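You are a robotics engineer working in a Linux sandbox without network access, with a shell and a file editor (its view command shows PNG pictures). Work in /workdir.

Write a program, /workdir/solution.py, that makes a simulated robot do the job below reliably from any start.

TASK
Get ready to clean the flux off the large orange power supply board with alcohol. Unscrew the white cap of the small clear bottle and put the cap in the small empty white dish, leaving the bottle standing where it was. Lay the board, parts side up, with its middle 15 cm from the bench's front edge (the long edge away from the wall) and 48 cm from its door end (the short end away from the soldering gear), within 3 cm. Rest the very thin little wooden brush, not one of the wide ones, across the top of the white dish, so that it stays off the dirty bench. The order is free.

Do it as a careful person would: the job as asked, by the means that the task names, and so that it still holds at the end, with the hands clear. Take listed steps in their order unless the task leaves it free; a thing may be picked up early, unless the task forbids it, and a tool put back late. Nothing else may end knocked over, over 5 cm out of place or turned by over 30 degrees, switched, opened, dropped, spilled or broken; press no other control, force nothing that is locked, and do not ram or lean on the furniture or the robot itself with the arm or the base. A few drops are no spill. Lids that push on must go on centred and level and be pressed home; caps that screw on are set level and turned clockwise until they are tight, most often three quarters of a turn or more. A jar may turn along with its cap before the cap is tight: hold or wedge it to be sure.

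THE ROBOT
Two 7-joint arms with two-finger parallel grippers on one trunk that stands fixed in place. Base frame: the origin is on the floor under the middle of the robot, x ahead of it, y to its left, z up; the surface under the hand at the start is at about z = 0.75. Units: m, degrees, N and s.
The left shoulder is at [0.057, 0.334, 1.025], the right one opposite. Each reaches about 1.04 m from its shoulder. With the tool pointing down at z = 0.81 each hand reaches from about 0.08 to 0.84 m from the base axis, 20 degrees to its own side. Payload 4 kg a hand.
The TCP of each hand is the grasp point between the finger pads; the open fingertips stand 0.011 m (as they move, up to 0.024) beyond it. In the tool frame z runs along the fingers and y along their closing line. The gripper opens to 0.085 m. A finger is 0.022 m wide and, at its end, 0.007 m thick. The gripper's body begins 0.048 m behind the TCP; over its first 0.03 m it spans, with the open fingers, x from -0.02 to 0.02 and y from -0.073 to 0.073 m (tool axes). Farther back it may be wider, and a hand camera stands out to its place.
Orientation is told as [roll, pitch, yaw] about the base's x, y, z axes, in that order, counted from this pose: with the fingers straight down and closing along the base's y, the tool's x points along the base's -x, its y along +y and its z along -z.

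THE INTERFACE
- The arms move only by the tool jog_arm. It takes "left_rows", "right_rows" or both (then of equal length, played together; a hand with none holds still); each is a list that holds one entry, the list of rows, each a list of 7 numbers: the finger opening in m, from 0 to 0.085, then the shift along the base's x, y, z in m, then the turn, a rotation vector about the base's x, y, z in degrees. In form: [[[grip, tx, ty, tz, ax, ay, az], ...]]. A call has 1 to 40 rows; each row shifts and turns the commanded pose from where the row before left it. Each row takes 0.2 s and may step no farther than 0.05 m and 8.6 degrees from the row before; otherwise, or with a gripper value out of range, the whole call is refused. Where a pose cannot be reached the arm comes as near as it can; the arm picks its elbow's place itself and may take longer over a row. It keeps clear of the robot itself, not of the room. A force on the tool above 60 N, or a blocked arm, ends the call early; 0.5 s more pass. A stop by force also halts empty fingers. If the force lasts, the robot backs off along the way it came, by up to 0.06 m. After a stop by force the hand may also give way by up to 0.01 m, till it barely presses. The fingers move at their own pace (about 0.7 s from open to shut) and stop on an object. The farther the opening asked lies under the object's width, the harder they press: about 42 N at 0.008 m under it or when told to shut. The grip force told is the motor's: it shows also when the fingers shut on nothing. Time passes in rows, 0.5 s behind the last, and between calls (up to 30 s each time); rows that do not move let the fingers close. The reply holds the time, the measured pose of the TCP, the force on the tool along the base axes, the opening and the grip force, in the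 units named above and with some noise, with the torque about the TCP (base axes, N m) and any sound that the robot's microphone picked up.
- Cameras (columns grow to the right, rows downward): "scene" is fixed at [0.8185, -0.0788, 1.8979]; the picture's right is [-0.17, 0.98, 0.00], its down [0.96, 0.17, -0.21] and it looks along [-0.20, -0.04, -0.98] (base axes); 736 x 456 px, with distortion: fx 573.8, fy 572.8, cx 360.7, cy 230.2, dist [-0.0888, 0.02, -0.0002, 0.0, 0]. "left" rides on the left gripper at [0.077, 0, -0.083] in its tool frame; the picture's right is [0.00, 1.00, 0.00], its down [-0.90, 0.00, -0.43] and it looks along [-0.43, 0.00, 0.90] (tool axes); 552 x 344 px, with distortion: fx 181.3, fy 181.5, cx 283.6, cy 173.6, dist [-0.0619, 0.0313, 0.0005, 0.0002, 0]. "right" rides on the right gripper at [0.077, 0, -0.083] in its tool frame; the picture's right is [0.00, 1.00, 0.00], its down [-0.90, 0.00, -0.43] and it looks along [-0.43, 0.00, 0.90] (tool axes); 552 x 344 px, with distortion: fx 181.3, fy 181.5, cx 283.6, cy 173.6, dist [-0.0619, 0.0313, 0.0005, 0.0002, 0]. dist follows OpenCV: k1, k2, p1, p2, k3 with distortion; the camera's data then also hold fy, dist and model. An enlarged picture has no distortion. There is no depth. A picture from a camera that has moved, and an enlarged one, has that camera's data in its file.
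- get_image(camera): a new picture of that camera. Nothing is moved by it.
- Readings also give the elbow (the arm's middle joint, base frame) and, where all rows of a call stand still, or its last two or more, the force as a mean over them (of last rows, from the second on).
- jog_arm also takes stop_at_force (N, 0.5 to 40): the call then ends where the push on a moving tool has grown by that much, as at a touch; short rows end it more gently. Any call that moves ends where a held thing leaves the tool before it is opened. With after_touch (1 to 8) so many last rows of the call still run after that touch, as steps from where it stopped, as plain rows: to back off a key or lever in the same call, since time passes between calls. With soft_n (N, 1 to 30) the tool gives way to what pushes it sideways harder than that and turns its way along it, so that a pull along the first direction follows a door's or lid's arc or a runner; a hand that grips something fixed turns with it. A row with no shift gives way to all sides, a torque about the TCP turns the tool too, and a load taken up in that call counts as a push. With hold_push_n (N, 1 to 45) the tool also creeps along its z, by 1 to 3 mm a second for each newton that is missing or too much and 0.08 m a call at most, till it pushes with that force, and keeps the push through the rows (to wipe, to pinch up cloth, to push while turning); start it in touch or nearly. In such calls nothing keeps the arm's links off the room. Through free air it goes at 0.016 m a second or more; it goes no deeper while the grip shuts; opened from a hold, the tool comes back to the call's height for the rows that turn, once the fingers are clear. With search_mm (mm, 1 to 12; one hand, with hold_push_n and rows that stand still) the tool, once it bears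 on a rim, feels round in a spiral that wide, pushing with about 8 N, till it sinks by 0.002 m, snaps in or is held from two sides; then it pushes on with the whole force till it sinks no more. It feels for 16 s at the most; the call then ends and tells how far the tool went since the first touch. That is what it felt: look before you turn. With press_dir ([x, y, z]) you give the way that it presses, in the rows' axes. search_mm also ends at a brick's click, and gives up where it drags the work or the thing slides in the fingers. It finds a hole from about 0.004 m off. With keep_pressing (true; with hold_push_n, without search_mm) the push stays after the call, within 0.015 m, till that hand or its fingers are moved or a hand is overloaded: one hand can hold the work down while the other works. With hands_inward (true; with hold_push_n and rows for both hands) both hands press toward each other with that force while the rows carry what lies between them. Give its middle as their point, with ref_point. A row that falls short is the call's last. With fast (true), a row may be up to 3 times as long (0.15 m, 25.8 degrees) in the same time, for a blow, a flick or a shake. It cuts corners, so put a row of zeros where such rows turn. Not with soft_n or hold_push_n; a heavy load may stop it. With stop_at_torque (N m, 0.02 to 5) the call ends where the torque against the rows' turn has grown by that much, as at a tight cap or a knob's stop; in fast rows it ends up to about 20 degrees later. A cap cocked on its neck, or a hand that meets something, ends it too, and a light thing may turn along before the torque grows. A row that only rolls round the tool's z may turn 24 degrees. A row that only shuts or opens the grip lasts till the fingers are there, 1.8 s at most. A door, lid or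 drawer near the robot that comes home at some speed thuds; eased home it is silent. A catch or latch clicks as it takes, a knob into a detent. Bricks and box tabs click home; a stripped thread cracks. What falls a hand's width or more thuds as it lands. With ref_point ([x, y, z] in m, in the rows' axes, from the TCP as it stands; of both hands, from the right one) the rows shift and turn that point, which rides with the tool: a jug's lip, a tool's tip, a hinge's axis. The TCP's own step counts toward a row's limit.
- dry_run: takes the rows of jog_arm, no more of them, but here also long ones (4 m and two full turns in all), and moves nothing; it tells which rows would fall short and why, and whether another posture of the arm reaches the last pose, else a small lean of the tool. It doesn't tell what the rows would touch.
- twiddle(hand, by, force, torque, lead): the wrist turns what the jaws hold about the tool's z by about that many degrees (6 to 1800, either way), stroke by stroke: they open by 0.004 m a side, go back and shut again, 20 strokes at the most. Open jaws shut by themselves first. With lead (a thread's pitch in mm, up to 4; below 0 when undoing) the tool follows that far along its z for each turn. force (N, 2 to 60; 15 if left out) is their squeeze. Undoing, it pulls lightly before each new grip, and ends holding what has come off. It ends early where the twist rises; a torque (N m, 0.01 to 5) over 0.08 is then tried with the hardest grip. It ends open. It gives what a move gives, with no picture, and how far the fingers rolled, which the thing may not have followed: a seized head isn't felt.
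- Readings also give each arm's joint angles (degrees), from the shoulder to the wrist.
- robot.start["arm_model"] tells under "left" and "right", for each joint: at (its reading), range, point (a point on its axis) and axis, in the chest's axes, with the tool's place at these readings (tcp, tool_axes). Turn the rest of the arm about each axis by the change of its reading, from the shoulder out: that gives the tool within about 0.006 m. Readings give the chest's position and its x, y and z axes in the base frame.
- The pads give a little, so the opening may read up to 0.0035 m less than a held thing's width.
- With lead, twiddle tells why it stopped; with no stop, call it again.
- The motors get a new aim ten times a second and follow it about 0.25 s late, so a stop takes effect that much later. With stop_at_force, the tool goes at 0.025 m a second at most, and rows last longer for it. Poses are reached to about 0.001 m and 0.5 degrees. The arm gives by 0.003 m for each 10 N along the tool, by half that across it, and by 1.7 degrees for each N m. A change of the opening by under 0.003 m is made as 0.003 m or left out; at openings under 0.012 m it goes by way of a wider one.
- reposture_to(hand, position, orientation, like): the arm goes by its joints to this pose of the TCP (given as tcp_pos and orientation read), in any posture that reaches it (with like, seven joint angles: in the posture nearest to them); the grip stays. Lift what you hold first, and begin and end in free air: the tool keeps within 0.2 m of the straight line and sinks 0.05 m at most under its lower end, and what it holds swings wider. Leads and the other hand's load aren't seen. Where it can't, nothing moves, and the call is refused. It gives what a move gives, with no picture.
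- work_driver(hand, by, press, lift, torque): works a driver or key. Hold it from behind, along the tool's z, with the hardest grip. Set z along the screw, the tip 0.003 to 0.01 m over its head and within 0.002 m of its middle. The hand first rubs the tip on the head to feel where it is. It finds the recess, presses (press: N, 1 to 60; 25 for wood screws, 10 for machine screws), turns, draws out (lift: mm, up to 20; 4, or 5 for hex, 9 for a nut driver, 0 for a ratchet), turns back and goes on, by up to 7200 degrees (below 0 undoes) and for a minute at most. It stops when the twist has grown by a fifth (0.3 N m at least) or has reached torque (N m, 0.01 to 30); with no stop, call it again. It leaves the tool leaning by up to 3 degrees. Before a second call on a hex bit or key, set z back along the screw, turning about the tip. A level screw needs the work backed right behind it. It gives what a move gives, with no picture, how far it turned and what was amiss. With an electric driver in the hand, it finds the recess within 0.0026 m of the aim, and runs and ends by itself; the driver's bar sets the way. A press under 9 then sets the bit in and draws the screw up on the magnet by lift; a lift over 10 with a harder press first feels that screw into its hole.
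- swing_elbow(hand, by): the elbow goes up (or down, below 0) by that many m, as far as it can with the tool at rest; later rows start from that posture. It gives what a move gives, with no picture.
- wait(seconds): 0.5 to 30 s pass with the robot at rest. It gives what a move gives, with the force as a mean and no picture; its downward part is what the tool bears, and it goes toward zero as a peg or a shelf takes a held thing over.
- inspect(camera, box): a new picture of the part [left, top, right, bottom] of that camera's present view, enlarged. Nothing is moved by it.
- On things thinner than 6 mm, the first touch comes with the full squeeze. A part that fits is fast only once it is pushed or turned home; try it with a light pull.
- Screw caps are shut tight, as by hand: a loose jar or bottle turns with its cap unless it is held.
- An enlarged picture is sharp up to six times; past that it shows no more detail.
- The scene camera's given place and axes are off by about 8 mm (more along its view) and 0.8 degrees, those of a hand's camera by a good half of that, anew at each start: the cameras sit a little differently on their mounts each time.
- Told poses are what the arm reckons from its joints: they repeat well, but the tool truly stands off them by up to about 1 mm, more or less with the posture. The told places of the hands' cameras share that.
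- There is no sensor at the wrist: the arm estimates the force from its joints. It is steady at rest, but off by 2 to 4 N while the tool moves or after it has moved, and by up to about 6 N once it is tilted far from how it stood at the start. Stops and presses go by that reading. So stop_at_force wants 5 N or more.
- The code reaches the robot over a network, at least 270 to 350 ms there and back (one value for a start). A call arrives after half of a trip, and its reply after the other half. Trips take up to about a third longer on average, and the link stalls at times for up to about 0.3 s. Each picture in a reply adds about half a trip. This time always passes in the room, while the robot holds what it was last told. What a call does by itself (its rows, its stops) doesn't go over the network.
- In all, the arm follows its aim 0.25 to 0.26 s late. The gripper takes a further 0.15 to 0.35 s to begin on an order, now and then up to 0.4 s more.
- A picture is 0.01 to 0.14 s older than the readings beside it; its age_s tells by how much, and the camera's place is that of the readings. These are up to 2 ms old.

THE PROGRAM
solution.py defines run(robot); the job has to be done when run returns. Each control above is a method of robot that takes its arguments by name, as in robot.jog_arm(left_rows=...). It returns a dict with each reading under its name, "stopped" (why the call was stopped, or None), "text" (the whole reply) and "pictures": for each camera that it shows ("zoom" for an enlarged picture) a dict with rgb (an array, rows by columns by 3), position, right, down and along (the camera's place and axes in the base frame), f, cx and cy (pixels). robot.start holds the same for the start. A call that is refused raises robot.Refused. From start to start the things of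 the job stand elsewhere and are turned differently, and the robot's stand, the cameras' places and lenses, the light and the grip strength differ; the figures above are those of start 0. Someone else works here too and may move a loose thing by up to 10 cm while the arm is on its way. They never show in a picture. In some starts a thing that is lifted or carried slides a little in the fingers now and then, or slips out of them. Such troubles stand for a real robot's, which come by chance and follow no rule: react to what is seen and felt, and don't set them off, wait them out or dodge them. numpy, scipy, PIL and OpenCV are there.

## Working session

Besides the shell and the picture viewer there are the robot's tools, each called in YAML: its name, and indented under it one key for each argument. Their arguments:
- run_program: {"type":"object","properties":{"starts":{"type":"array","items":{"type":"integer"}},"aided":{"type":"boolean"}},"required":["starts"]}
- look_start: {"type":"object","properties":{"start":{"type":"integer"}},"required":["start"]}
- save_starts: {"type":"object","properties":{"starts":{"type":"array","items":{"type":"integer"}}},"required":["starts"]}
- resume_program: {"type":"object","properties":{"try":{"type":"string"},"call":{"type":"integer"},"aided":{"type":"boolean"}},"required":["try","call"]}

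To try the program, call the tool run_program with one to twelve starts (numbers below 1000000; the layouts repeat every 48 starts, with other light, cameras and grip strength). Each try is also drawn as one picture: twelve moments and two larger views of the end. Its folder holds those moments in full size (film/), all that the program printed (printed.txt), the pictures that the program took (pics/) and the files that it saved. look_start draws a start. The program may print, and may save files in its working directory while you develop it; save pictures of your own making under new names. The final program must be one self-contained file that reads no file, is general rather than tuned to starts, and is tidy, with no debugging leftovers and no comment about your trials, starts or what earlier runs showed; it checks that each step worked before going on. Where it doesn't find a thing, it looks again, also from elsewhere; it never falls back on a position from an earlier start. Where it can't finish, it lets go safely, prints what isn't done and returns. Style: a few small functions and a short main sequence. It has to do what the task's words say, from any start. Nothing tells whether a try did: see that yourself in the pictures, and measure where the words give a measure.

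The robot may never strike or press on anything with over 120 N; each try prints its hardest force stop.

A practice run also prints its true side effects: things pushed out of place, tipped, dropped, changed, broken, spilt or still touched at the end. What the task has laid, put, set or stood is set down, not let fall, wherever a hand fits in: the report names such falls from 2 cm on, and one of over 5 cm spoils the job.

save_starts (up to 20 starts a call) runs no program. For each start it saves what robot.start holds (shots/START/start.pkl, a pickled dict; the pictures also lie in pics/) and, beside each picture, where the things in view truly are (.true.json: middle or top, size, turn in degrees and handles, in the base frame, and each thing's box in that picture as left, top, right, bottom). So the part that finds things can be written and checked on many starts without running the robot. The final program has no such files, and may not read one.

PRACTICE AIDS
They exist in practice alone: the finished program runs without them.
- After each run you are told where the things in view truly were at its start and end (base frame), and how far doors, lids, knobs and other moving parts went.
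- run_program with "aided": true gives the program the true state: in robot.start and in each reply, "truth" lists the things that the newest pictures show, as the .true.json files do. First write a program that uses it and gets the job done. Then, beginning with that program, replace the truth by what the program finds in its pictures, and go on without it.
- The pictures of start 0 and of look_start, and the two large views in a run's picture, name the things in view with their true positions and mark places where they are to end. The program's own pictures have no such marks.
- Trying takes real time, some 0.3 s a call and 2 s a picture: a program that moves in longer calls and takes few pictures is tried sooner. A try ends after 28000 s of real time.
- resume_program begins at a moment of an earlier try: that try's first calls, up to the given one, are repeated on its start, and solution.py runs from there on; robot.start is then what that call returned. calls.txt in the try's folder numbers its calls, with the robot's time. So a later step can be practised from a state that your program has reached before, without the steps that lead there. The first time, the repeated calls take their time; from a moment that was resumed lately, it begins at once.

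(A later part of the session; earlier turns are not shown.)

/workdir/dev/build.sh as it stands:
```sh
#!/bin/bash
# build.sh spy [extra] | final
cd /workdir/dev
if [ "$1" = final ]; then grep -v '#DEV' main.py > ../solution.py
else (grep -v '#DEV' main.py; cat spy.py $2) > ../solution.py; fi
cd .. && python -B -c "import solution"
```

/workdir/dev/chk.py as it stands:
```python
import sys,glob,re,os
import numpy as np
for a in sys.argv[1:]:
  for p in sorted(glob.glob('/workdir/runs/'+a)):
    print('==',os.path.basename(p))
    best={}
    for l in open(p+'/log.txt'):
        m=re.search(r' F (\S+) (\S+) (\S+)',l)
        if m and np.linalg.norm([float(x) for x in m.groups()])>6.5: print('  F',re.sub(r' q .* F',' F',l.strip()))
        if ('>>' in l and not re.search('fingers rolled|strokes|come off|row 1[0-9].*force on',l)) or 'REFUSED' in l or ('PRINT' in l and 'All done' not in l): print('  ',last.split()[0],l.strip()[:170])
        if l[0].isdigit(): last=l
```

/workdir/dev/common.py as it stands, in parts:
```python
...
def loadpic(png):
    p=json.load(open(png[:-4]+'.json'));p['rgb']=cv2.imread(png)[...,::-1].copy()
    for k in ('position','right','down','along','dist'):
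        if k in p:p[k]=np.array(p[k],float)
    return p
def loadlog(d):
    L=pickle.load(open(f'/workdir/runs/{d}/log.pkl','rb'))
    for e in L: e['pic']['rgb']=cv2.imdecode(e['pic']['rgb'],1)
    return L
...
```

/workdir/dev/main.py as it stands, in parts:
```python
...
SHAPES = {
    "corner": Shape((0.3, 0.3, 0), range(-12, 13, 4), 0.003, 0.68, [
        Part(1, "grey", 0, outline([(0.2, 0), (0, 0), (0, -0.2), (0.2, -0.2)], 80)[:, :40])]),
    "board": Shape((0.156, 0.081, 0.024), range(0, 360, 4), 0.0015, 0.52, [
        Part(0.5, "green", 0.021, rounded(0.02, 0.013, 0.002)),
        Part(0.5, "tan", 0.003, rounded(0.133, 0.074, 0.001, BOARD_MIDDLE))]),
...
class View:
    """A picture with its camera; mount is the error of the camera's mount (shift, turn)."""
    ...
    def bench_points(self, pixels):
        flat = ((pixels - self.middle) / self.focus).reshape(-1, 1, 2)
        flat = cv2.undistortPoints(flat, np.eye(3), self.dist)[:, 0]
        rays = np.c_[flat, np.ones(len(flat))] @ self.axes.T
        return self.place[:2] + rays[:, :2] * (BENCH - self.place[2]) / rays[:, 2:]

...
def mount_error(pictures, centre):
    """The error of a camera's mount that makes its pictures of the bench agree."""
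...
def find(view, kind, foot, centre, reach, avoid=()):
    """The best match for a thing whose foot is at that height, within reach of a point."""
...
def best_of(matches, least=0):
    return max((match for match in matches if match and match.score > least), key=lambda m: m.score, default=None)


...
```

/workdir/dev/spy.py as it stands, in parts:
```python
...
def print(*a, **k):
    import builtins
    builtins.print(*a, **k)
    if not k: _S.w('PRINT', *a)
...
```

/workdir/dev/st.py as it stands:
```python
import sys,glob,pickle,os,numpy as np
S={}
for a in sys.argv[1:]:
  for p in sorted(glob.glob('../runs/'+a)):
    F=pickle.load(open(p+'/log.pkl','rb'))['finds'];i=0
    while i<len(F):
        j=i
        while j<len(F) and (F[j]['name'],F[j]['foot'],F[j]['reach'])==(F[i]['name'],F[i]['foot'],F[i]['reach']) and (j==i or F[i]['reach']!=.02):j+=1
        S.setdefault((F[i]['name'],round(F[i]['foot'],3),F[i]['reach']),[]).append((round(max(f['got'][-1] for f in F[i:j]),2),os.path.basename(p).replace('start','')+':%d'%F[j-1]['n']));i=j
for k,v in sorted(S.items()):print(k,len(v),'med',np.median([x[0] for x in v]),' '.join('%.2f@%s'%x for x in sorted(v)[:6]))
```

run_program:
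  starts: [44,92,140,188,97,98,99,101,102,103]
  aided: true

```text
start 44: the program ran to its end; ended at 387 s after 145 calls; force stops 0; side effects: none; picture: runs/019_start44/film.png
truly, at the start (base frame, m): small clear bottle middle [0.7, 0.1, 0.78], turned -90.0 degrees; cleaning dish middle [0.843, 0.254, 0.76], turned 9.0 degrees; power supply board middle [0.902, 0.086, 0.761], turned 90.0 degrees; workbench front top [0.67, -0.12, 0.75], turned -90.0 degrees; fine flux brush middle [0.636, 0.176, 0.753], turned 141.0 degrees; lid middle [0.7, 0.1, 0.808], turned -90.0 degrees
truly, at the end (base frame, m): small clear bottle middle [0.701, 0.1, 0.78], turned -90.0 degrees; cleaning dish middle [0.843, 0.254, 0.76], turned 9.0 degrees; power supply board middle [0.702, -0.078, 0.761], turned 90.0 degrees; workbench front top [0.67, -0.12, 0.75], turned -90.0 degrees; fine flux brush middle [0.837, 0.252, 0.773], turned -173.0 degrees; soldering iron middle [0.917, -0.605, 0.789], turned 0.0 degrees; solder reel middle [0.886, -0.678, 0.761], turned 0.0 degrees; iron stand middle [0.929, -0.605, 0.779], turned -90.0 degrees; iron cord middle [0.89, -0.772, 0.755]; desoldering pump middle [0.67, -0.941, 0.759], turned -90.0 degrees
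truly, parts that move: narrow ribbon cable turns from -12 (shut) to 80 (open) degrees: 2 at the start, 2 to 2 on the way, 2 at the end; tweezers leg turns from 0 (shut) to 4 (open) degrees: -0 at the start, -0 to -0 on the way, -0 at the end; wide ribbon cable turns from -12 (shut) to 80 (open) degrees: -0 at the start, -0 to -0 on the way, -0 at the end; meter dial turns from 0 (shut) to 180 (open) degrees: 90 at the start, 90 to 90 on the way, 90 at the end
cap cap wide 0.28 close [0, 0.3]
cap loose cap wide 0.29 close [0, 0.79]
All done.

start 92: the program ran to its end; ended at 521 s after 191 calls; force stops 0; side effects: none; picture: runs/019_start92/film.png
truly, at the start (base frame, m): small clear bottle middle [0.7, 0.1, 0.78], turned -90.0 degrees; cleaning dish middle [0.843, 0.254, 0.76], turned 9.0 degrees; power supply board middle [0.902, 0.086, 0.761], turned 90.0 degrees; workbench front top [0.67, -0.12, 0.75], turned -90.0 degrees; fine flux brush middle [0.636, 0.176, 0.753], turned 141.0 degrees; lid middle [0.7, 0.1, 0.808], turned -90.0 degrees
truly, at the end (base frame, m): small clear bottle middle [0.7, 0.099, 0.78], turned -90.0 degrees; cleaning dish middle [0.843, 0.253, 0.76], turned 9.0 degrees; power supply board middle [0.701, -0.078, 0.761], turned 90.0 degrees; workbench front top [0.67, -0.12, 0.75], turned -90.0 degrees; fine flux brush middle [0.837, 0.252, 0.773], turned -171.0 degrees; soldering iron middle [0.917, -0.605, 0.789], turned 0.0 degrees; solder reel middle [0.886, -0.678, 0.761], turned 0.0 degrees; iron stand middle [0.929, -0.605, 0.779], turned -90.0 degrees; iron cord middle [0.89, -0.772, 0.755]; desoldering pump middle [0.67, -0.941, 0.759], turned -90.0 degrees
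truly, parts that move: narrow ribbon cable turns from -12 (shut) to 80 (open) degrees: 2 at the start, 2 to 2 on the way, 2 at the end; tweezers leg turns from 0 (shut) to 4 (open) degrees: -0 at the start, -0 to -0 on the way, -0 at the end; meter dial turns from 0 (shut) to 180 (open) degrees: 90 at the start, 90 to 90 on the way, 90 at the end
cap cap wide 0.28 close [0, 0.31]
cap loose cap wide 0.62 close [0, 0.92]
While resting the brush across the dish: stopped in row 7 (left hand): the held thing left the tool; the commanded pose is now the measured one
While resting the brush across the dish: stopped in row 2 (left hand): the held thing left the tool; the commanded pose is now the measured one
All done.

start 140: the program ran to its end; ended at 383 s after 146 calls; force stops 0; side effects: none; picture: runs/019_start140/film.png
truly, at the start (base frame, m): small clear bottle middle [0.7, 0.1, 0.78], turned -90.0 degrees; cleaning dish middle [0.843, 0.254, 0.76], turned 9.0 degrees; power supply board middle [0.902, 0.086, 0.761], turned 90.0 degrees; workbench front top [0.67, -0.12, 0.75], turned -90.0 degrees; fine flux brush middle [0.636, 0.176, 0.753], turned 141.0 degrees; lid middle [0.7, 0.1, 0.808], turned -90.0 degrees
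truly, at the end (base frame, m): small clear bottle middle [0.699, 0.1, 0.78], turned -90.0 degrees; cleaning dish middle [0.843, 0.253, 0.76], turned 10.0 degrees; power supply board middle [0.702, -0.078, 0.761], turned 90.0 degrees; workbench front top [0.67, -0.12, 0.75], turned -90.0 degrees; fine flux brush middle [0.837, 0.25, 0.773], turned -171.0 degrees; soldering iron middle [0.917, -0.605, 0.789], turned 0.0 degrees; solder reel middle [0.886, -0.678, 0.761], turned 0.0 degrees; iron stand middle [0.929, -0.605, 0.779], turned -90.0 degrees; iron cord middle [0.89, -0.772, 0.755]; desoldering pump middle [0.67, -0.941, 0.759], turned -90.0 degrees
truly, parts that move: narrow ribbon cable turns from -12 (shut) to 80 (open) degrees: 2 at the start, 2 to 2 on the way, 2 at the end; tweezers leg turns from 0 (shut) to 4 (open) degrees: -0 at the start, -0 to -0 on the way, -0 at the end; wide ribbon cable turns from -12 (shut) to 80 (open) degrees: -0 at the start, -0 to -0 on the way, -0 at the end; meter dial turns from 0 (shut) to 180 (open) degrees: 90 at the start, 90 to 90 on the way, 90 at the end; volume shaft turns from 0 (shut) to 270 (open) degrees: 0 at the start, 0 to 0 on the way, 0 at the end
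cap cap wide 0.29 close [0, 0.29]
cap loose cap wide 0.77 close [0, 0.93]
All done.

start 188: the program ran to its end; ended at 386 s after 145 calls; force stops 0; side effects: none; picture: runs/019_start188/film.png
truly, at the start (base frame, m): small clear bottle middle [0.7, 0.1, 0.78], turned -90.0 degrees; cleaning dish middle [0.843, 0.254, 0.76], turned 9.0 degrees; power supply board middle [0.902, 0.086, 0.761], turned 90.0 degrees; workbench front top [0.67, -0.12, 0.75], turned -90.0 degrees; fine flux brush middle [0.636, 0.176, 0.753], turned 141.0 degrees; lid middle [0.7, 0.1, 0.808], turned -90.0 degrees
truly, at the end (base frame, m): small clear bottle middle [0.7, 0.1, 0.78], turned -90.0 degrees; cleaning dish middle [0.843, 0.254, 0.76], turned 9.0 degrees; power supply board middle [0.703, -0.078, 0.761], turned 90.0 degrees; workbench front top [0.67, -0.12, 0.75], turned -90.0 degrees; fine flux brush middle [0.839, 0.253, 0.773], turned -173.0 degrees; soldering iron middle [0.918, -0.605, 0.789], turned 0.0 degrees; solder reel middle [0.886, -0.678, 0.761], turned 0.0 degrees; iron stand middle [0.929, -0.605, 0.779], turned -90.0 degrees; iron cord middle [0.89, -0.772, 0.755]; desoldering pump middle [0.67, -0.941, 0.759], turned -90.0 degrees
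truly, parts that move: narrow ribbon cable turns from -12 (shut) to 80 (open) degrees: 2 at the start, 2 to 2 on the way, 2 at the end; tweezers leg turns from 0 (shut) to 4 (open) degrees: -0 at the start, -0 to -0 on the way, -0 at the end; wide ribbon cable turns from -12 (shut) to 80 (open) degrees: -0 at the start, -0 to -0 on the way, -0 at the end; meter dial turns from 0 (shut) to 180 (open) degrees: 90 at the start, 90 to 90 on the way, 90 at the end
cap cap wide 0.28 close [0, 0.27]
cap loose cap wide 0.9 close [0, 0.92]
All done.

start 97: the program ran to its end; ended at 518 s after 195 calls; force stops 0; side effects: none; picture: runs/019_start97/film.png
truly, at the start (base frame, m): small clear bottle middle [0.7, 0.05, 0.78], turned -90.0 degrees; cleaning dish middle [0.799, 0.089, 0.76], turned 59.0 degrees; power supply board middle [0.964, 0.002, 0.761], turned 90.0 degrees; workbench front top [0.67, -0.17, 0.75], turned -90.0 degrees; fine flux brush middle [0.625, 0.029, 0.753], turned -53.0 degrees; lid middle [0.7, 0.05, 0.808], turned -90.0 degrees
truly, at the end (base frame, m): small clear bottle middle [0.7, 0.05, 0.78], turned -90.0 degrees; cleaning dish middle [0.799, 0.089, 0.76], turned 59.0 degrees; power supply board middle [0.699, -0.126, 0.761], turned 91.0 degrees; workbench front top [0.67, -0.17, 0.75], turned -90.0 degrees; fine flux brush middle [0.803, 0.084, 0.773], turned -32.0 degrees; soldering iron middle [0.917, -0.655, 0.789], turned 0.0 degrees; solder reel middle [0.886, -0.728, 0.761], turned 0.0 degrees; iron stand middle [0.929, -0.655, 0.779], turned -90.0 degrees
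truly, parts that move: narrow ribbon cable turns from -12 (shut) to 80 (open) degrees: 2 at the start, 2 to 2 on the way, 2 at the end; wide ribbon cable turns from -12 (shut) to 80 (open) degrees: -0 at the start, -0 to -0 on the way, -0 at the end; volume shaft turns from 0 (shut) to 270 (open) degrees: 0 at the start, 0 to 0 on the way, 0 at the end; tweezers leg turns from 0 (shut) to 4 (open) degrees: -0 at the start, -0 to -0 on the way, -0 at the end
cap cap wide 0.3 close [0.19, 0.19, 0.36]
cap loose cap wide 0.82 close [0.9, 0.91, 0.68]
While resting the brush across the dish: stopped in row 5 (left hand): the held thing left the tool; the commanded pose is now the measured one
While laying the board in its place: stopped in row 1 (left hand): the held thing left the tool; the commanded pose is now the measured one
All done.

start 98: the program ran to its end; ended at 402 s after 143 calls; force stops 0; side effects: none; picture: runs/019_start98/film.png
truly, at the start (base frame, m): small clear bottle middle [0.65, 0.0, 0.78], turned -90.0 degrees; cleaning dish middle [0.648, 0.174, 0.76], turned 30.0 degrees; power supply board middle [0.878, -0.023, 0.761], turned 90.0 degrees; workbench front top [0.62, -0.22, 0.75], turned -90.0 degrees; fine flux brush middle [0.744, -0.254, 0.753], turned 118.0 degrees; lid middle [0.65, 0.0, 0.808], turned -90.0 degrees
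truly, at the end (base frame, m): small clear bottle middle [0.65, 0.0, 0.78], turned -90.0 degrees; cleaning dish middle [0.648, 0.174, 0.76], turned 30.0 degrees; power supply board middle [0.652, -0.178, 0.761], turned 90.0 degrees; workbench front top [0.62, -0.22, 0.75], turned -90.0 degrees; fine flux brush middle [0.644, 0.17, 0.773], turned -150.0 degrees; soldering iron middle [0.867, -0.705, 0.789], turned 0.0 degrees; solder reel middle [0.836, -0.778, 0.761], turned 0.0 degrees; iron stand middle [0.879, -0.705, 0.779], turned -90.0 degrees; player top cover middle [0.937, -0.47, 0.765], turned -95.0 degrees; large cross screwdriver middle [0.874, -0.424, 0.795], turned -178.0 degrees
truly, parts that move: narrow ribbon cable turns from -12 (shut) to 80 (open) degrees: 2 at the start, 2 to 2 on the way, 2 at the end; wide ribbon cable turns from -12 (shut) to 80 (open) degrees: -0 at the start, -0 to -0 on the way, -0 at the end; volume shaft turns from 0 (shut) to 270 (open) degrees: 0 at the start, 0 to 0 on the way, 0 at the end; tweezers leg turns from 0 (shut) to 4 (open) degrees: -0 at the start, -0 to -0 on the way, -0 at the end; meter dial turns from 0 (shut) to 180 (open) degrees: 90 at the start, 90 to 90 on the way, 90 at the end
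cap cap wide 0.35 close [0.24, 0.33]
cap loose cap wide 0.85 close [0.92, 0.91]
All done.

start 99: the program ran to its end; ended at 396 s after 143 calls; force stops 0; side effects: none; picture: runs/019_start99/film.png
truly, at the start (base frame, m): small clear bottle middle [0.7, 0.05, 0.78], turned -90.0 degrees; cleaning dish middle [0.737, 0.277, 0.76], turned -95.0 degrees; power supply board middle [0.956, 0.086, 0.761], turned 90.0 degrees; workbench front top [0.67, -0.17, 0.75], turned -90.0 degrees; fine flux brush middle [0.652, 0.118, 0.753], turned -5.0 degrees; lid middle [0.7, 0.05, 0.808], turned -90.0 degrees
truly, at the end (base frame, m): small clear bottle middle [0.7, 0.05, 0.78], turned -90.0 degrees; cleaning dish middle [0.737, 0.275, 0.76], turned -94.0 degrees; power supply board middle [0.701, -0.127, 0.761], turned 90.0 degrees; workbench front top [0.67, -0.17, 0.75], turned -90.0 degrees; fine flux brush middle [0.743, 0.273, 0.773], turned -4.0 degrees; soldering iron middle [0.917, -0.655, 0.789], turned 0.0 degrees; solder reel middle [0.886, -0.728, 0.761], turned 0.0 degrees; iron stand middle [0.929, -0.655, 0.779], turned -90.0 degrees
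truly, parts that move: narrow ribbon cable turns from -12 (shut) to 80 (open) degrees: 2 at the start, 2 to 2 on the way, 2 at the end; wide ribbon cable turns from -12 (shut) to 80 (open) degrees: -0 at the start, -0 to -0 on the way, -0 at the end; volume shaft turns from 0 (shut) to 270 (open) degrees: 0 at the start, 0 to 0 on the way, 0 at the end; tweezers leg turns from 0 (shut) to 4 (open) degrees: -0 at the start, -0 to -0 on the way, -0 at the end; meter dial turns from 0 (shut) to 180 (open) degrees: 90 at the start, 90 to 90 on the way, 90 at the end
cap cap wide 0.31 close [0.3, 0.34]
cap loose cap wide 0.61 close [0.71, 0.91]
All done.

start 101: the program ran to its end; ended at 377 s after 144 calls; force stops 0; side effects: none; picture: runs/019_start101/film.png
truly, at the start (base frame, m): small clear bottle middle [0.7, 0.05, 0.78], turned -90.0 degrees; cleaning dish middle [0.777, 0.203, 0.76], turned 1.0 degrees; power supply board middle [0.916, -0.105, 0.762], turned 90.0 degrees; workbench front top [0.67, -0.17, 0.75], turned -90.0 degrees; fine flux brush middle [0.611, 0.123, 0.753], turned 149.0 degrees; lid middle [0.7, 0.05, 0.808], turned -90.0 degrees
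truly, at the end (base frame, m): small clear bottle middle [0.701, 0.049, 0.78], turned -90.0 degrees; cleaning dish middle [0.777, 0.202, 0.76], turned 1.0 degrees; power supply board middle [0.701, -0.126, 0.761], turned 90.0 degrees; workbench front top [0.67, -0.17, 0.75], turned -90.0 degrees; fine flux brush middle [0.772, 0.202, 0.773], turned -179.0 degrees; soldering iron middle [0.917, -0.655, 0.789], turned 0.0 degrees; solder reel middle [0.886, -0.728, 0.761], turned 0.0 degrees; iron stand middle [0.929, -0.655, 0.779], turned -90.0 degrees
truly, parts that move: narrow ribbon cable turns from -12 (shut) to 80 (open) degrees: 2 at the start, 2 to 2 on the way, 2 at the end; wide ribbon cable turns from -12 (shut) to 80 (open) degrees: -0 at the start, -0 to -0 on the way, -0 at the end; volume shaft turns from 0 (shut) to 270 (open) degrees: 0 at the start, 0 to 0 on the way, 0 at the end; tweezers leg turns from 0 (shut) to 4 (open) degrees: -0 at the start, -0 to -0 on the way, -0 at the end; meter dial turns from 0 (shut) to 180 (open) degrees: 90 at the start, 90 to 90 on the way, 90 at the end
cap cap wide 0.32 close [0.31, 0.33]
cap loose cap wide 0.89 close [0.93, 0.92]
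All done.

start 102: the program ran to its end; ended at 528 s after 197 calls; force stops 0; side effects: none; picture: runs/019_start102/film.png
truly, at the start (base frame, m): small clear bottle middle [0.6, 0.1, 0.78], turned -90.0 degrees; cleaning dish middle [0.956, 0.087, 0.76], turned -53.0 degrees; power supply board middle [0.784, -0.082, 0.761], turned 90.0 degrees; workbench front top [0.57, -0.12, 0.75], turned -90.0 degrees; fine flux brush middle [0.571, 0.188, 0.753], turned 90.0 degrees; lid middle [0.6, 0.1, 0.808], turned -90.0 degrees
truly, at the end (base frame, m): small clear bottle middle [0.6, 0.1, 0.78], turned -91.0 degrees; cleaning dish middle [0.955, 0.086, 0.76], turned -53.0 degrees; power supply board middle [0.6, -0.076, 0.761], turned 91.0 degrees; workbench front top [0.57, -0.12, 0.75], turned -90.0 degrees; fine flux brush middle [0.949, 0.091, 0.773], turned 139.0 degrees; soldering iron middle [0.818, -0.605, 0.789], turned 0.0 degrees; solder reel middle [0.786, -0.678, 0.761], turned 0.0 degrees; iron stand middle [0.829, -0.605, 0.779], turned -90.0 degrees; iron cord middle [0.79, -0.772, 0.755]; brass wool tip cleaner middle [0.89, -0.678, 0.763], turned -90.0 degrees; desoldering pump middle [0.57, -0.941, 0.759], turned -90.0 degrees
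truly, parts that move: narrow ribbon cable turns from -12 (shut) to 80 (open) degrees: 2 at the start, 2 to 2 on the way, 2 at the end; tweezers leg turns from 0 (shut) to 4 (open) degrees: -0 at the start, -0 to -0 on the way, -0 at the end; wide ribbon cable turns from -12 (shut) to 80 (open) degrees: -0 at the start, -0 to -0 on the way, -0 at the end; volume shaft turns from 0 (shut) to 270 (open) degrees: 0 at the start, 0 to 0 on the way, 0 at the end; meter dial turns from 0 (shut) to 180 (open) degrees: 90 at the start, 90 to 90 on the way, 90 at the end; front ribbon cable turns from -12 (shut) to 80 (open) degrees: -0 at the start, -0 to -0 on the way, -0 at the end; disc tray slides from 0 (shut) to 90 (open) mm: 0 at the start, 0 to 0 on the way, 0 at the end
cap cap wide 0.27 close [0.25, 0.27]
cap loose cap wide 0.86 close [0.9, 0.78]
While laying the board in its place: stopped in row 4 (right hand): the held thing left the tool; the commanded pose is now the measured one
While laying the board in its place: stopped in row 1 (right hand): the held thing left the tool; the commanded pose is now the measured one
All done.

start 103: the program ran to its end; ended at 469 s after 169 calls; force stops 0; side effects: none; picture: runs/019_start103/film.png
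truly, at the start (base frame, m): small clear bottle middle [0.65, 0.0, 0.78], turned -90.0 degrees; cleaning dish middle [0.777, 0.248, 0.76], turned -30.0 degrees; power supply board middle [0.904, 0.023, 0.761], turned 90.0 degrees; workbench front top [0.62, -0.22, 0.75], turned -90.0 degrees; fine flux brush middle [0.727, 0.108, 0.753], turned -78.0 degrees; lid middle [0.65, 0.0, 0.808], turned -90.0 degrees
truly, at the end (base frame, m): small clear bottle middle [0.651, -0.001, 0.78], turned -91.0 degrees; cleaning dish middle [0.777, 0.248, 0.76], turned -30.0 degrees; power supply board middle [0.65, -0.179, 0.761], turned 90.0 degrees; workbench front top [0.62, -0.22, 0.75], turned -90.0 degrees; fine flux brush middle [0.783, 0.245, 0.773], turned -30.0 degrees; soldering iron middle [0.867, -0.705, 0.789], turned 0.0 degrees; solder reel middle [0.836, -0.778, 0.761], turned 0.0 degrees; iron stand middle [0.879, -0.705, 0.779], turned -90.0 degrees; player top cover middle [0.937, -0.47, 0.765], turned -95.0 degrees; large cross screwdriver middle [0.874, -0.424, 0.795], turned -178.0 degrees
truly, parts that move: narrow ribbon cable turns from -12 (shut) to 80 (open) degrees: 2 at the start, 2 to 2 on the way, 2 at the end; volume shaft turns from 0 (shut) to 270 (open) degrees: 0 at the start, 0 to 0 on the way, 0 at the end; wide ribbon cable turns from -12 (shut) to 80 (open) degrees: -0 at the start, -0 to -0 on the way, -0 at the end; disc tray slides from 0 (shut) to 90 (open) mm: 0 at the start, 0 to 0 on the way, 0 at the end; tweezers leg turns from 0 (shut) to 4 (open) degrees: -0 at the start, -0 to -0 on the way, -0 at the end
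cap cap wide 0.28 close [0.21, 0.25]
cap loose cap wide 0.84 close [0.9, 0.91]
While resting the brush across the dish: stopped in row 7 (left hand): the held thing left the tool; the commanded pose is now the measured one
All done.
```

```bash
cd /workdir/dev && python st.py '019*' | cut -c1-200; python chk.py '019*' | cut -c1-220 | grep -v 'PRINT cap' | head -70
```

```text
('board', 0.75, 0.02) 26 med 0.72 0.63@019_102:148 0.64@019_92:167 0.65@019_102:174 0.65@019_99:119 0.66@019_97:146 0.66@019_98:120
('board', 0.75, 0.27) 57 med 0.74 0.70@019_101:31 0.70@019_101:43 0.70@019_101:87 0.71@019_101:115 0.71@019_98:115 0.71@019_98:31
('bottle', 0.75, 0.27) 47 med 0.94 0.45@019_92:43 0.46@019_102:42 0.46@019_140:43 0.46@019_44:43 0.47@019_101:43 0.47@019_103:43
('brush', 0.75, 0.02) 28 med 0.865 0.73@019_92:90 0.74@019_44:91 0.76@019_92:137 0.77@019_102:93 0.78@019_98:90 0.78@019_98:92
('brush', 0.75, 0.27) 57 med 0.77 0.54@019_44:144 0.57@019_44:116 0.60@019_92:190 0.64@019_92:162 0.64@019_98:142 0.65@019_103:139
('brush', 0.77, 0.06) 23 med 0.73 0.58@019_44:116 0.58@019_44:144 0.63@019_92:190 0.66@019_103:139 0.68@019_103:168 0.68@019_92:162
('cap', 0.803, 0.02) 40 med 0.88 0.65@019_44:54 0.70@019_92:53 0.70@019_98:55 0.73@019_97:56 0.74@019_44:56 0.74@019_92:55
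('cap', 0.803, 0.27) 20 med 0.94 0.86@019_92:31 0.89@019_102:31 0.90@019_44:31 0.90@019_92:43 0.91@019_102:42 0.92@019_140:43
('corner', 0.75, 0.27) 10 med 0.925 0.90@019_103:31 0.90@019_99:31 0.91@019_98:31 0.92@019_102:31 0.92@019_97:31 0.93@019_101:31
('dish', 0.75, 0.12) 20 med 0.905 0.77@019_102:69 0.78@019_103:122 0.78@019_103:68 0.79@019_102:99 0.80@019_98:68 0.83@019_44:99
('dish', 0.75, 0.27) 57 med 0.95 0.83@019_102:143 0.84@019_102:116 0.85@019_102:169 0.85@019_102:196 0.88@019_188:144 0.88@019_92:162
('loose cap', 0.75, 0.27) 10 med 0.48 0.44@019_99:87 0.47@019_98:87 0.48@019_101:87 0.48@019_103:87 0.48@019_188:88 0.48@019_97:88
('loose cap', 0.754, 0.02) 61 med 0.35 0.00@019_102:79 0.00@019_102:85 0.00@019_103:85 0.00@019_103:87 0.00@019_140:79 0.00@019_140:80
('toppled cap', 0.75, 0.27) 10 med 0.08 0.00@019_101:87 0.00@019_102:87 0.03@019_97:88 0.05@019_98:87 0.08@019_103:87 0.08@019_99:87
== 019_start101
== 019_start102
   44 45 reposture_to right REFUSED it found no way there; nothing moved {'hand': 'right', 'position': [0.5524319993986327, 0.004022975675134998, 0.8978136357069718], 'orientat
   128 >> stopped in row 4 (right hand): the held thing left the tool; the commanded pose is now the measured one
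   128 PRINT While laying the board in its place: stopped in row 4 (right hand): the held thing left the tool; the commanded pose is now the measured one
   154 >> stopped in row 1 (right hand): the held thing left the tool; the commanded pose is now the measured one
   154 PRINT While laying the board in its place: stopped in row 1 (right hand): the held thing left the tool; the commanded pose is now the measured one
   181 >> stopped in row 8 (right hand): the force on the tool changed by as much as was asked; the commanded pose now lies on the row's line, as far along as the tool got
== 019_start103
   96 >> heard: thud
   96 >> stopped in row 7 (left hand): the held thing left the tool; the commanded pose is now the measured one
   96 PRINT While resting the brush across the dish: stopped in row 7 (left hand): the held thing left the tool; the commanded pose is now the measured one
   152 >> stopped in row 8 (left hand): the force on the tool changed by as much as was asked; the commanded pose now lies on the row's line, as far along as the tool got
== 019_start140
   44 45 reposture_to right REFUSED it found no way there; nothing moved {'hand': 'right', 'position': [0.6454767816114628, 0.006560417239523171, 0.8978136357069718], 'orientat
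   129 >> stopped in row 8 (left hand): the force on the tool changed by as much as was asked; the commanded pose now lies on the row's line, as far along as the tool got
== 019_start188
   44 45 reposture_to right REFUSED it found no way there; nothing moved {'hand': 'right', 'position': [0.6454752718183, 0.006950247187473259, 0.8978136357069718], 'orientation
== 019_start44
   44 45 reposture_to right REFUSED it found no way there; nothing moved {'hand': 'right', 'position': [0.6443986024074124, 0.006640276406696156, 0.8978136357069718], 'orientat
  F 65 jog_ r t193 [0.6495, -0.3043, 0.9709] h17.8 l60.4 r-0.1 F -1 4 6 g0.0850/0 n11
  F 89 repo r t248 [0.6495, -0.6204, 1.0506] h-24.7 l49.8 r-0.1 F -4 4 5 g0.0850/0
== 019_start92
   96 >> stopped in row 7 (left hand): the held thing left the tool; the commanded pose is now the measured one
   96 PRINT While resting the brush across the dish: stopped in row 7 (left hand): the held thing left the tool; the commanded pose is now the measured one
   119 >> stopped in row 2 (left hand): the held thing left the tool; the commanded pose is now the measured one
   119 PRINT While resting the brush across the dish: stopped in row 2 (left hand): the held thing left the tool; the commanded pose is now the measured one
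== 019_start97
   98 >> stopped in row 5 (left hand): the held thing left the tool; the commanded pose is now the measured one
   98 PRINT While resting the brush across the dish: stopped in row 5 (left hand): the held thing left the tool; the commanded pose is now the measured one
   151 >> stopped in row 1 (left hand): the held thing left the tool; the commanded pose is now the measured one
   151 PRINT While laying the board in its place: stopped in row 1 (left hand): the held thing left the tool; the commanded pose is now the measured one
== 019_start98
== 019_start99
```

```bash
cd /workdir/dev && cat > q2.py <<'EOF'
# first-survey scores for unlogged runs
import sys, glob
from common import *
import main as M
for d in sorted(sum((glob.glob('/workdir/runs/'+a) for a in sys.argv[1:]),[])):
    mounts={}
    for h,side in (('left',1),('right',-1)):
        fs=[f for f in sorted(glob.glob(d+f'/pics/*_{h}.png')) if '000_' not in f]
        mounts[h]=M.mount_error([loadpic(f) for f in fs],np.array([0.68,0.19*side-0.03]))
    Z=sorted(glob.glob(d+'/pics/*_zoom.png'))
    V=[M.View(loadpic(f),mounts[h]) for f,h in zip(Z[:4],['left','left','right','right'])]
    E=[M.View(loadpic(f),mounts[h]) for f,h in zip(Z[-4:],['left','left','right','right'])]
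    out=[]
    def sc(views,k,foot,av=()):
        t=M.best_of([M.find(v,k,foot,v.bench_points(v.size/2)[0],0.27,av) for v in views]); out.append('%s %.2f/%.2f'%(k,t.score,M.SHAPES[k].least)); return t
    sc(V,'corner',.75);b=sc(V,'board',.75);sc(V,'dish',.75,[b]);sc(V,'brush',.75,[b]);sc(V,'cap',M.NECK,[b])
    b=sc(E,'board',.75);sc(E,'dish',.75,[b]);sc(E,'bottle',.75,[b])
    print(d[-11:],*out,flush=True)
EOF
timeout 550 python q2.py '016*' '017*'
```

```text
016_start38 corner 0.91/0.68 board 0.74/0.52 dish 0.97/0.66 brush 0.86/0.60 cap 0.93/0.63 board 0.76/0.52 dish 0.93/0.66 bottle 0.95/0.68
016_start39 corner 0.92/0.68 board 0.71/0.52 dish 0.96/0.66 brush 0.79/0.60 cap 0.94/0.63 board 0.76/0.52 dish 0.91/0.66 bottle 0.94/0.68
016_start40 corner 0.94/0.68 board 0.74/0.52 dish 0.97/0.66 brush 0.88/0.60 cap 0.93/0.63 board 0.75/0.52 dish 0.92/0.66 bottle 0.93/0.68
016_start41 corner 0.92/0.68 board 0.72/0.52 dish 0.95/0.66 brush 0.79/0.60 cap 0.93/0.63 board 0.75/0.52 dish 0.92/0.66 bottle 0.94/0.68
016_start42 corner 0.91/0.68 board 0.72/0.52 dish 0.82/0.66 brush 0.84/0.60 cap 0.94/0.63 board 0.71/0.52 dish 0.79/0.66 bottle 0.94/0.68
017_start43 corner 0.91/0.68 board 0.72/0.52 dish 0.94/0.66 brush 0.85/0.60 cap 0.96/0.63 board 0.75/0.52 dish 0.87/0.66 bottle 0.95/0.68
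017_start44 corner 0.94/0.68 board 0.73/0.52 dish 0.95/0.66 brush 0.80/0.60 cap 0.88/0.63 board 0.75/0.52 dish 0.92/0.66 bottle 0.94/0.68
017_start45 corner 0.93/0.68 board 0.73/0.52 dish 0.98/0.66 brush 0.73/0.60 cap 0.94/0.63 board 0.74/0.52 dish 0.95/0.66 bottle 0.94/0.68
017_start46 corner 0.93/0.68 board 0.69/0.52 dish 0.96/0.66 brush 0.78/0.60 cap 0.95/0.63 board 0.69/0.52 dish 0.95/0.66 bottle 0.93/0.68
017_start47 corner 0.90/0.68 board 0.70/0.52 dish 0.97/0.66 brush 0.73/0.60 cap 0.95/0.63 board 0.72/0.52 dish 0.92/0.66 bottle 0.94/0.68
```

```bash
cd /workdir/dev && ./build.sh final && grep -c -E '#DEV|_Spy|truth' ../solution.py; wc -l ../solution.py; md5sum ../solution.py
```

```text
0
694 ../solution.py
44ad20cbdd62973b2bc1bd07b3451c60  ../solution.py
```

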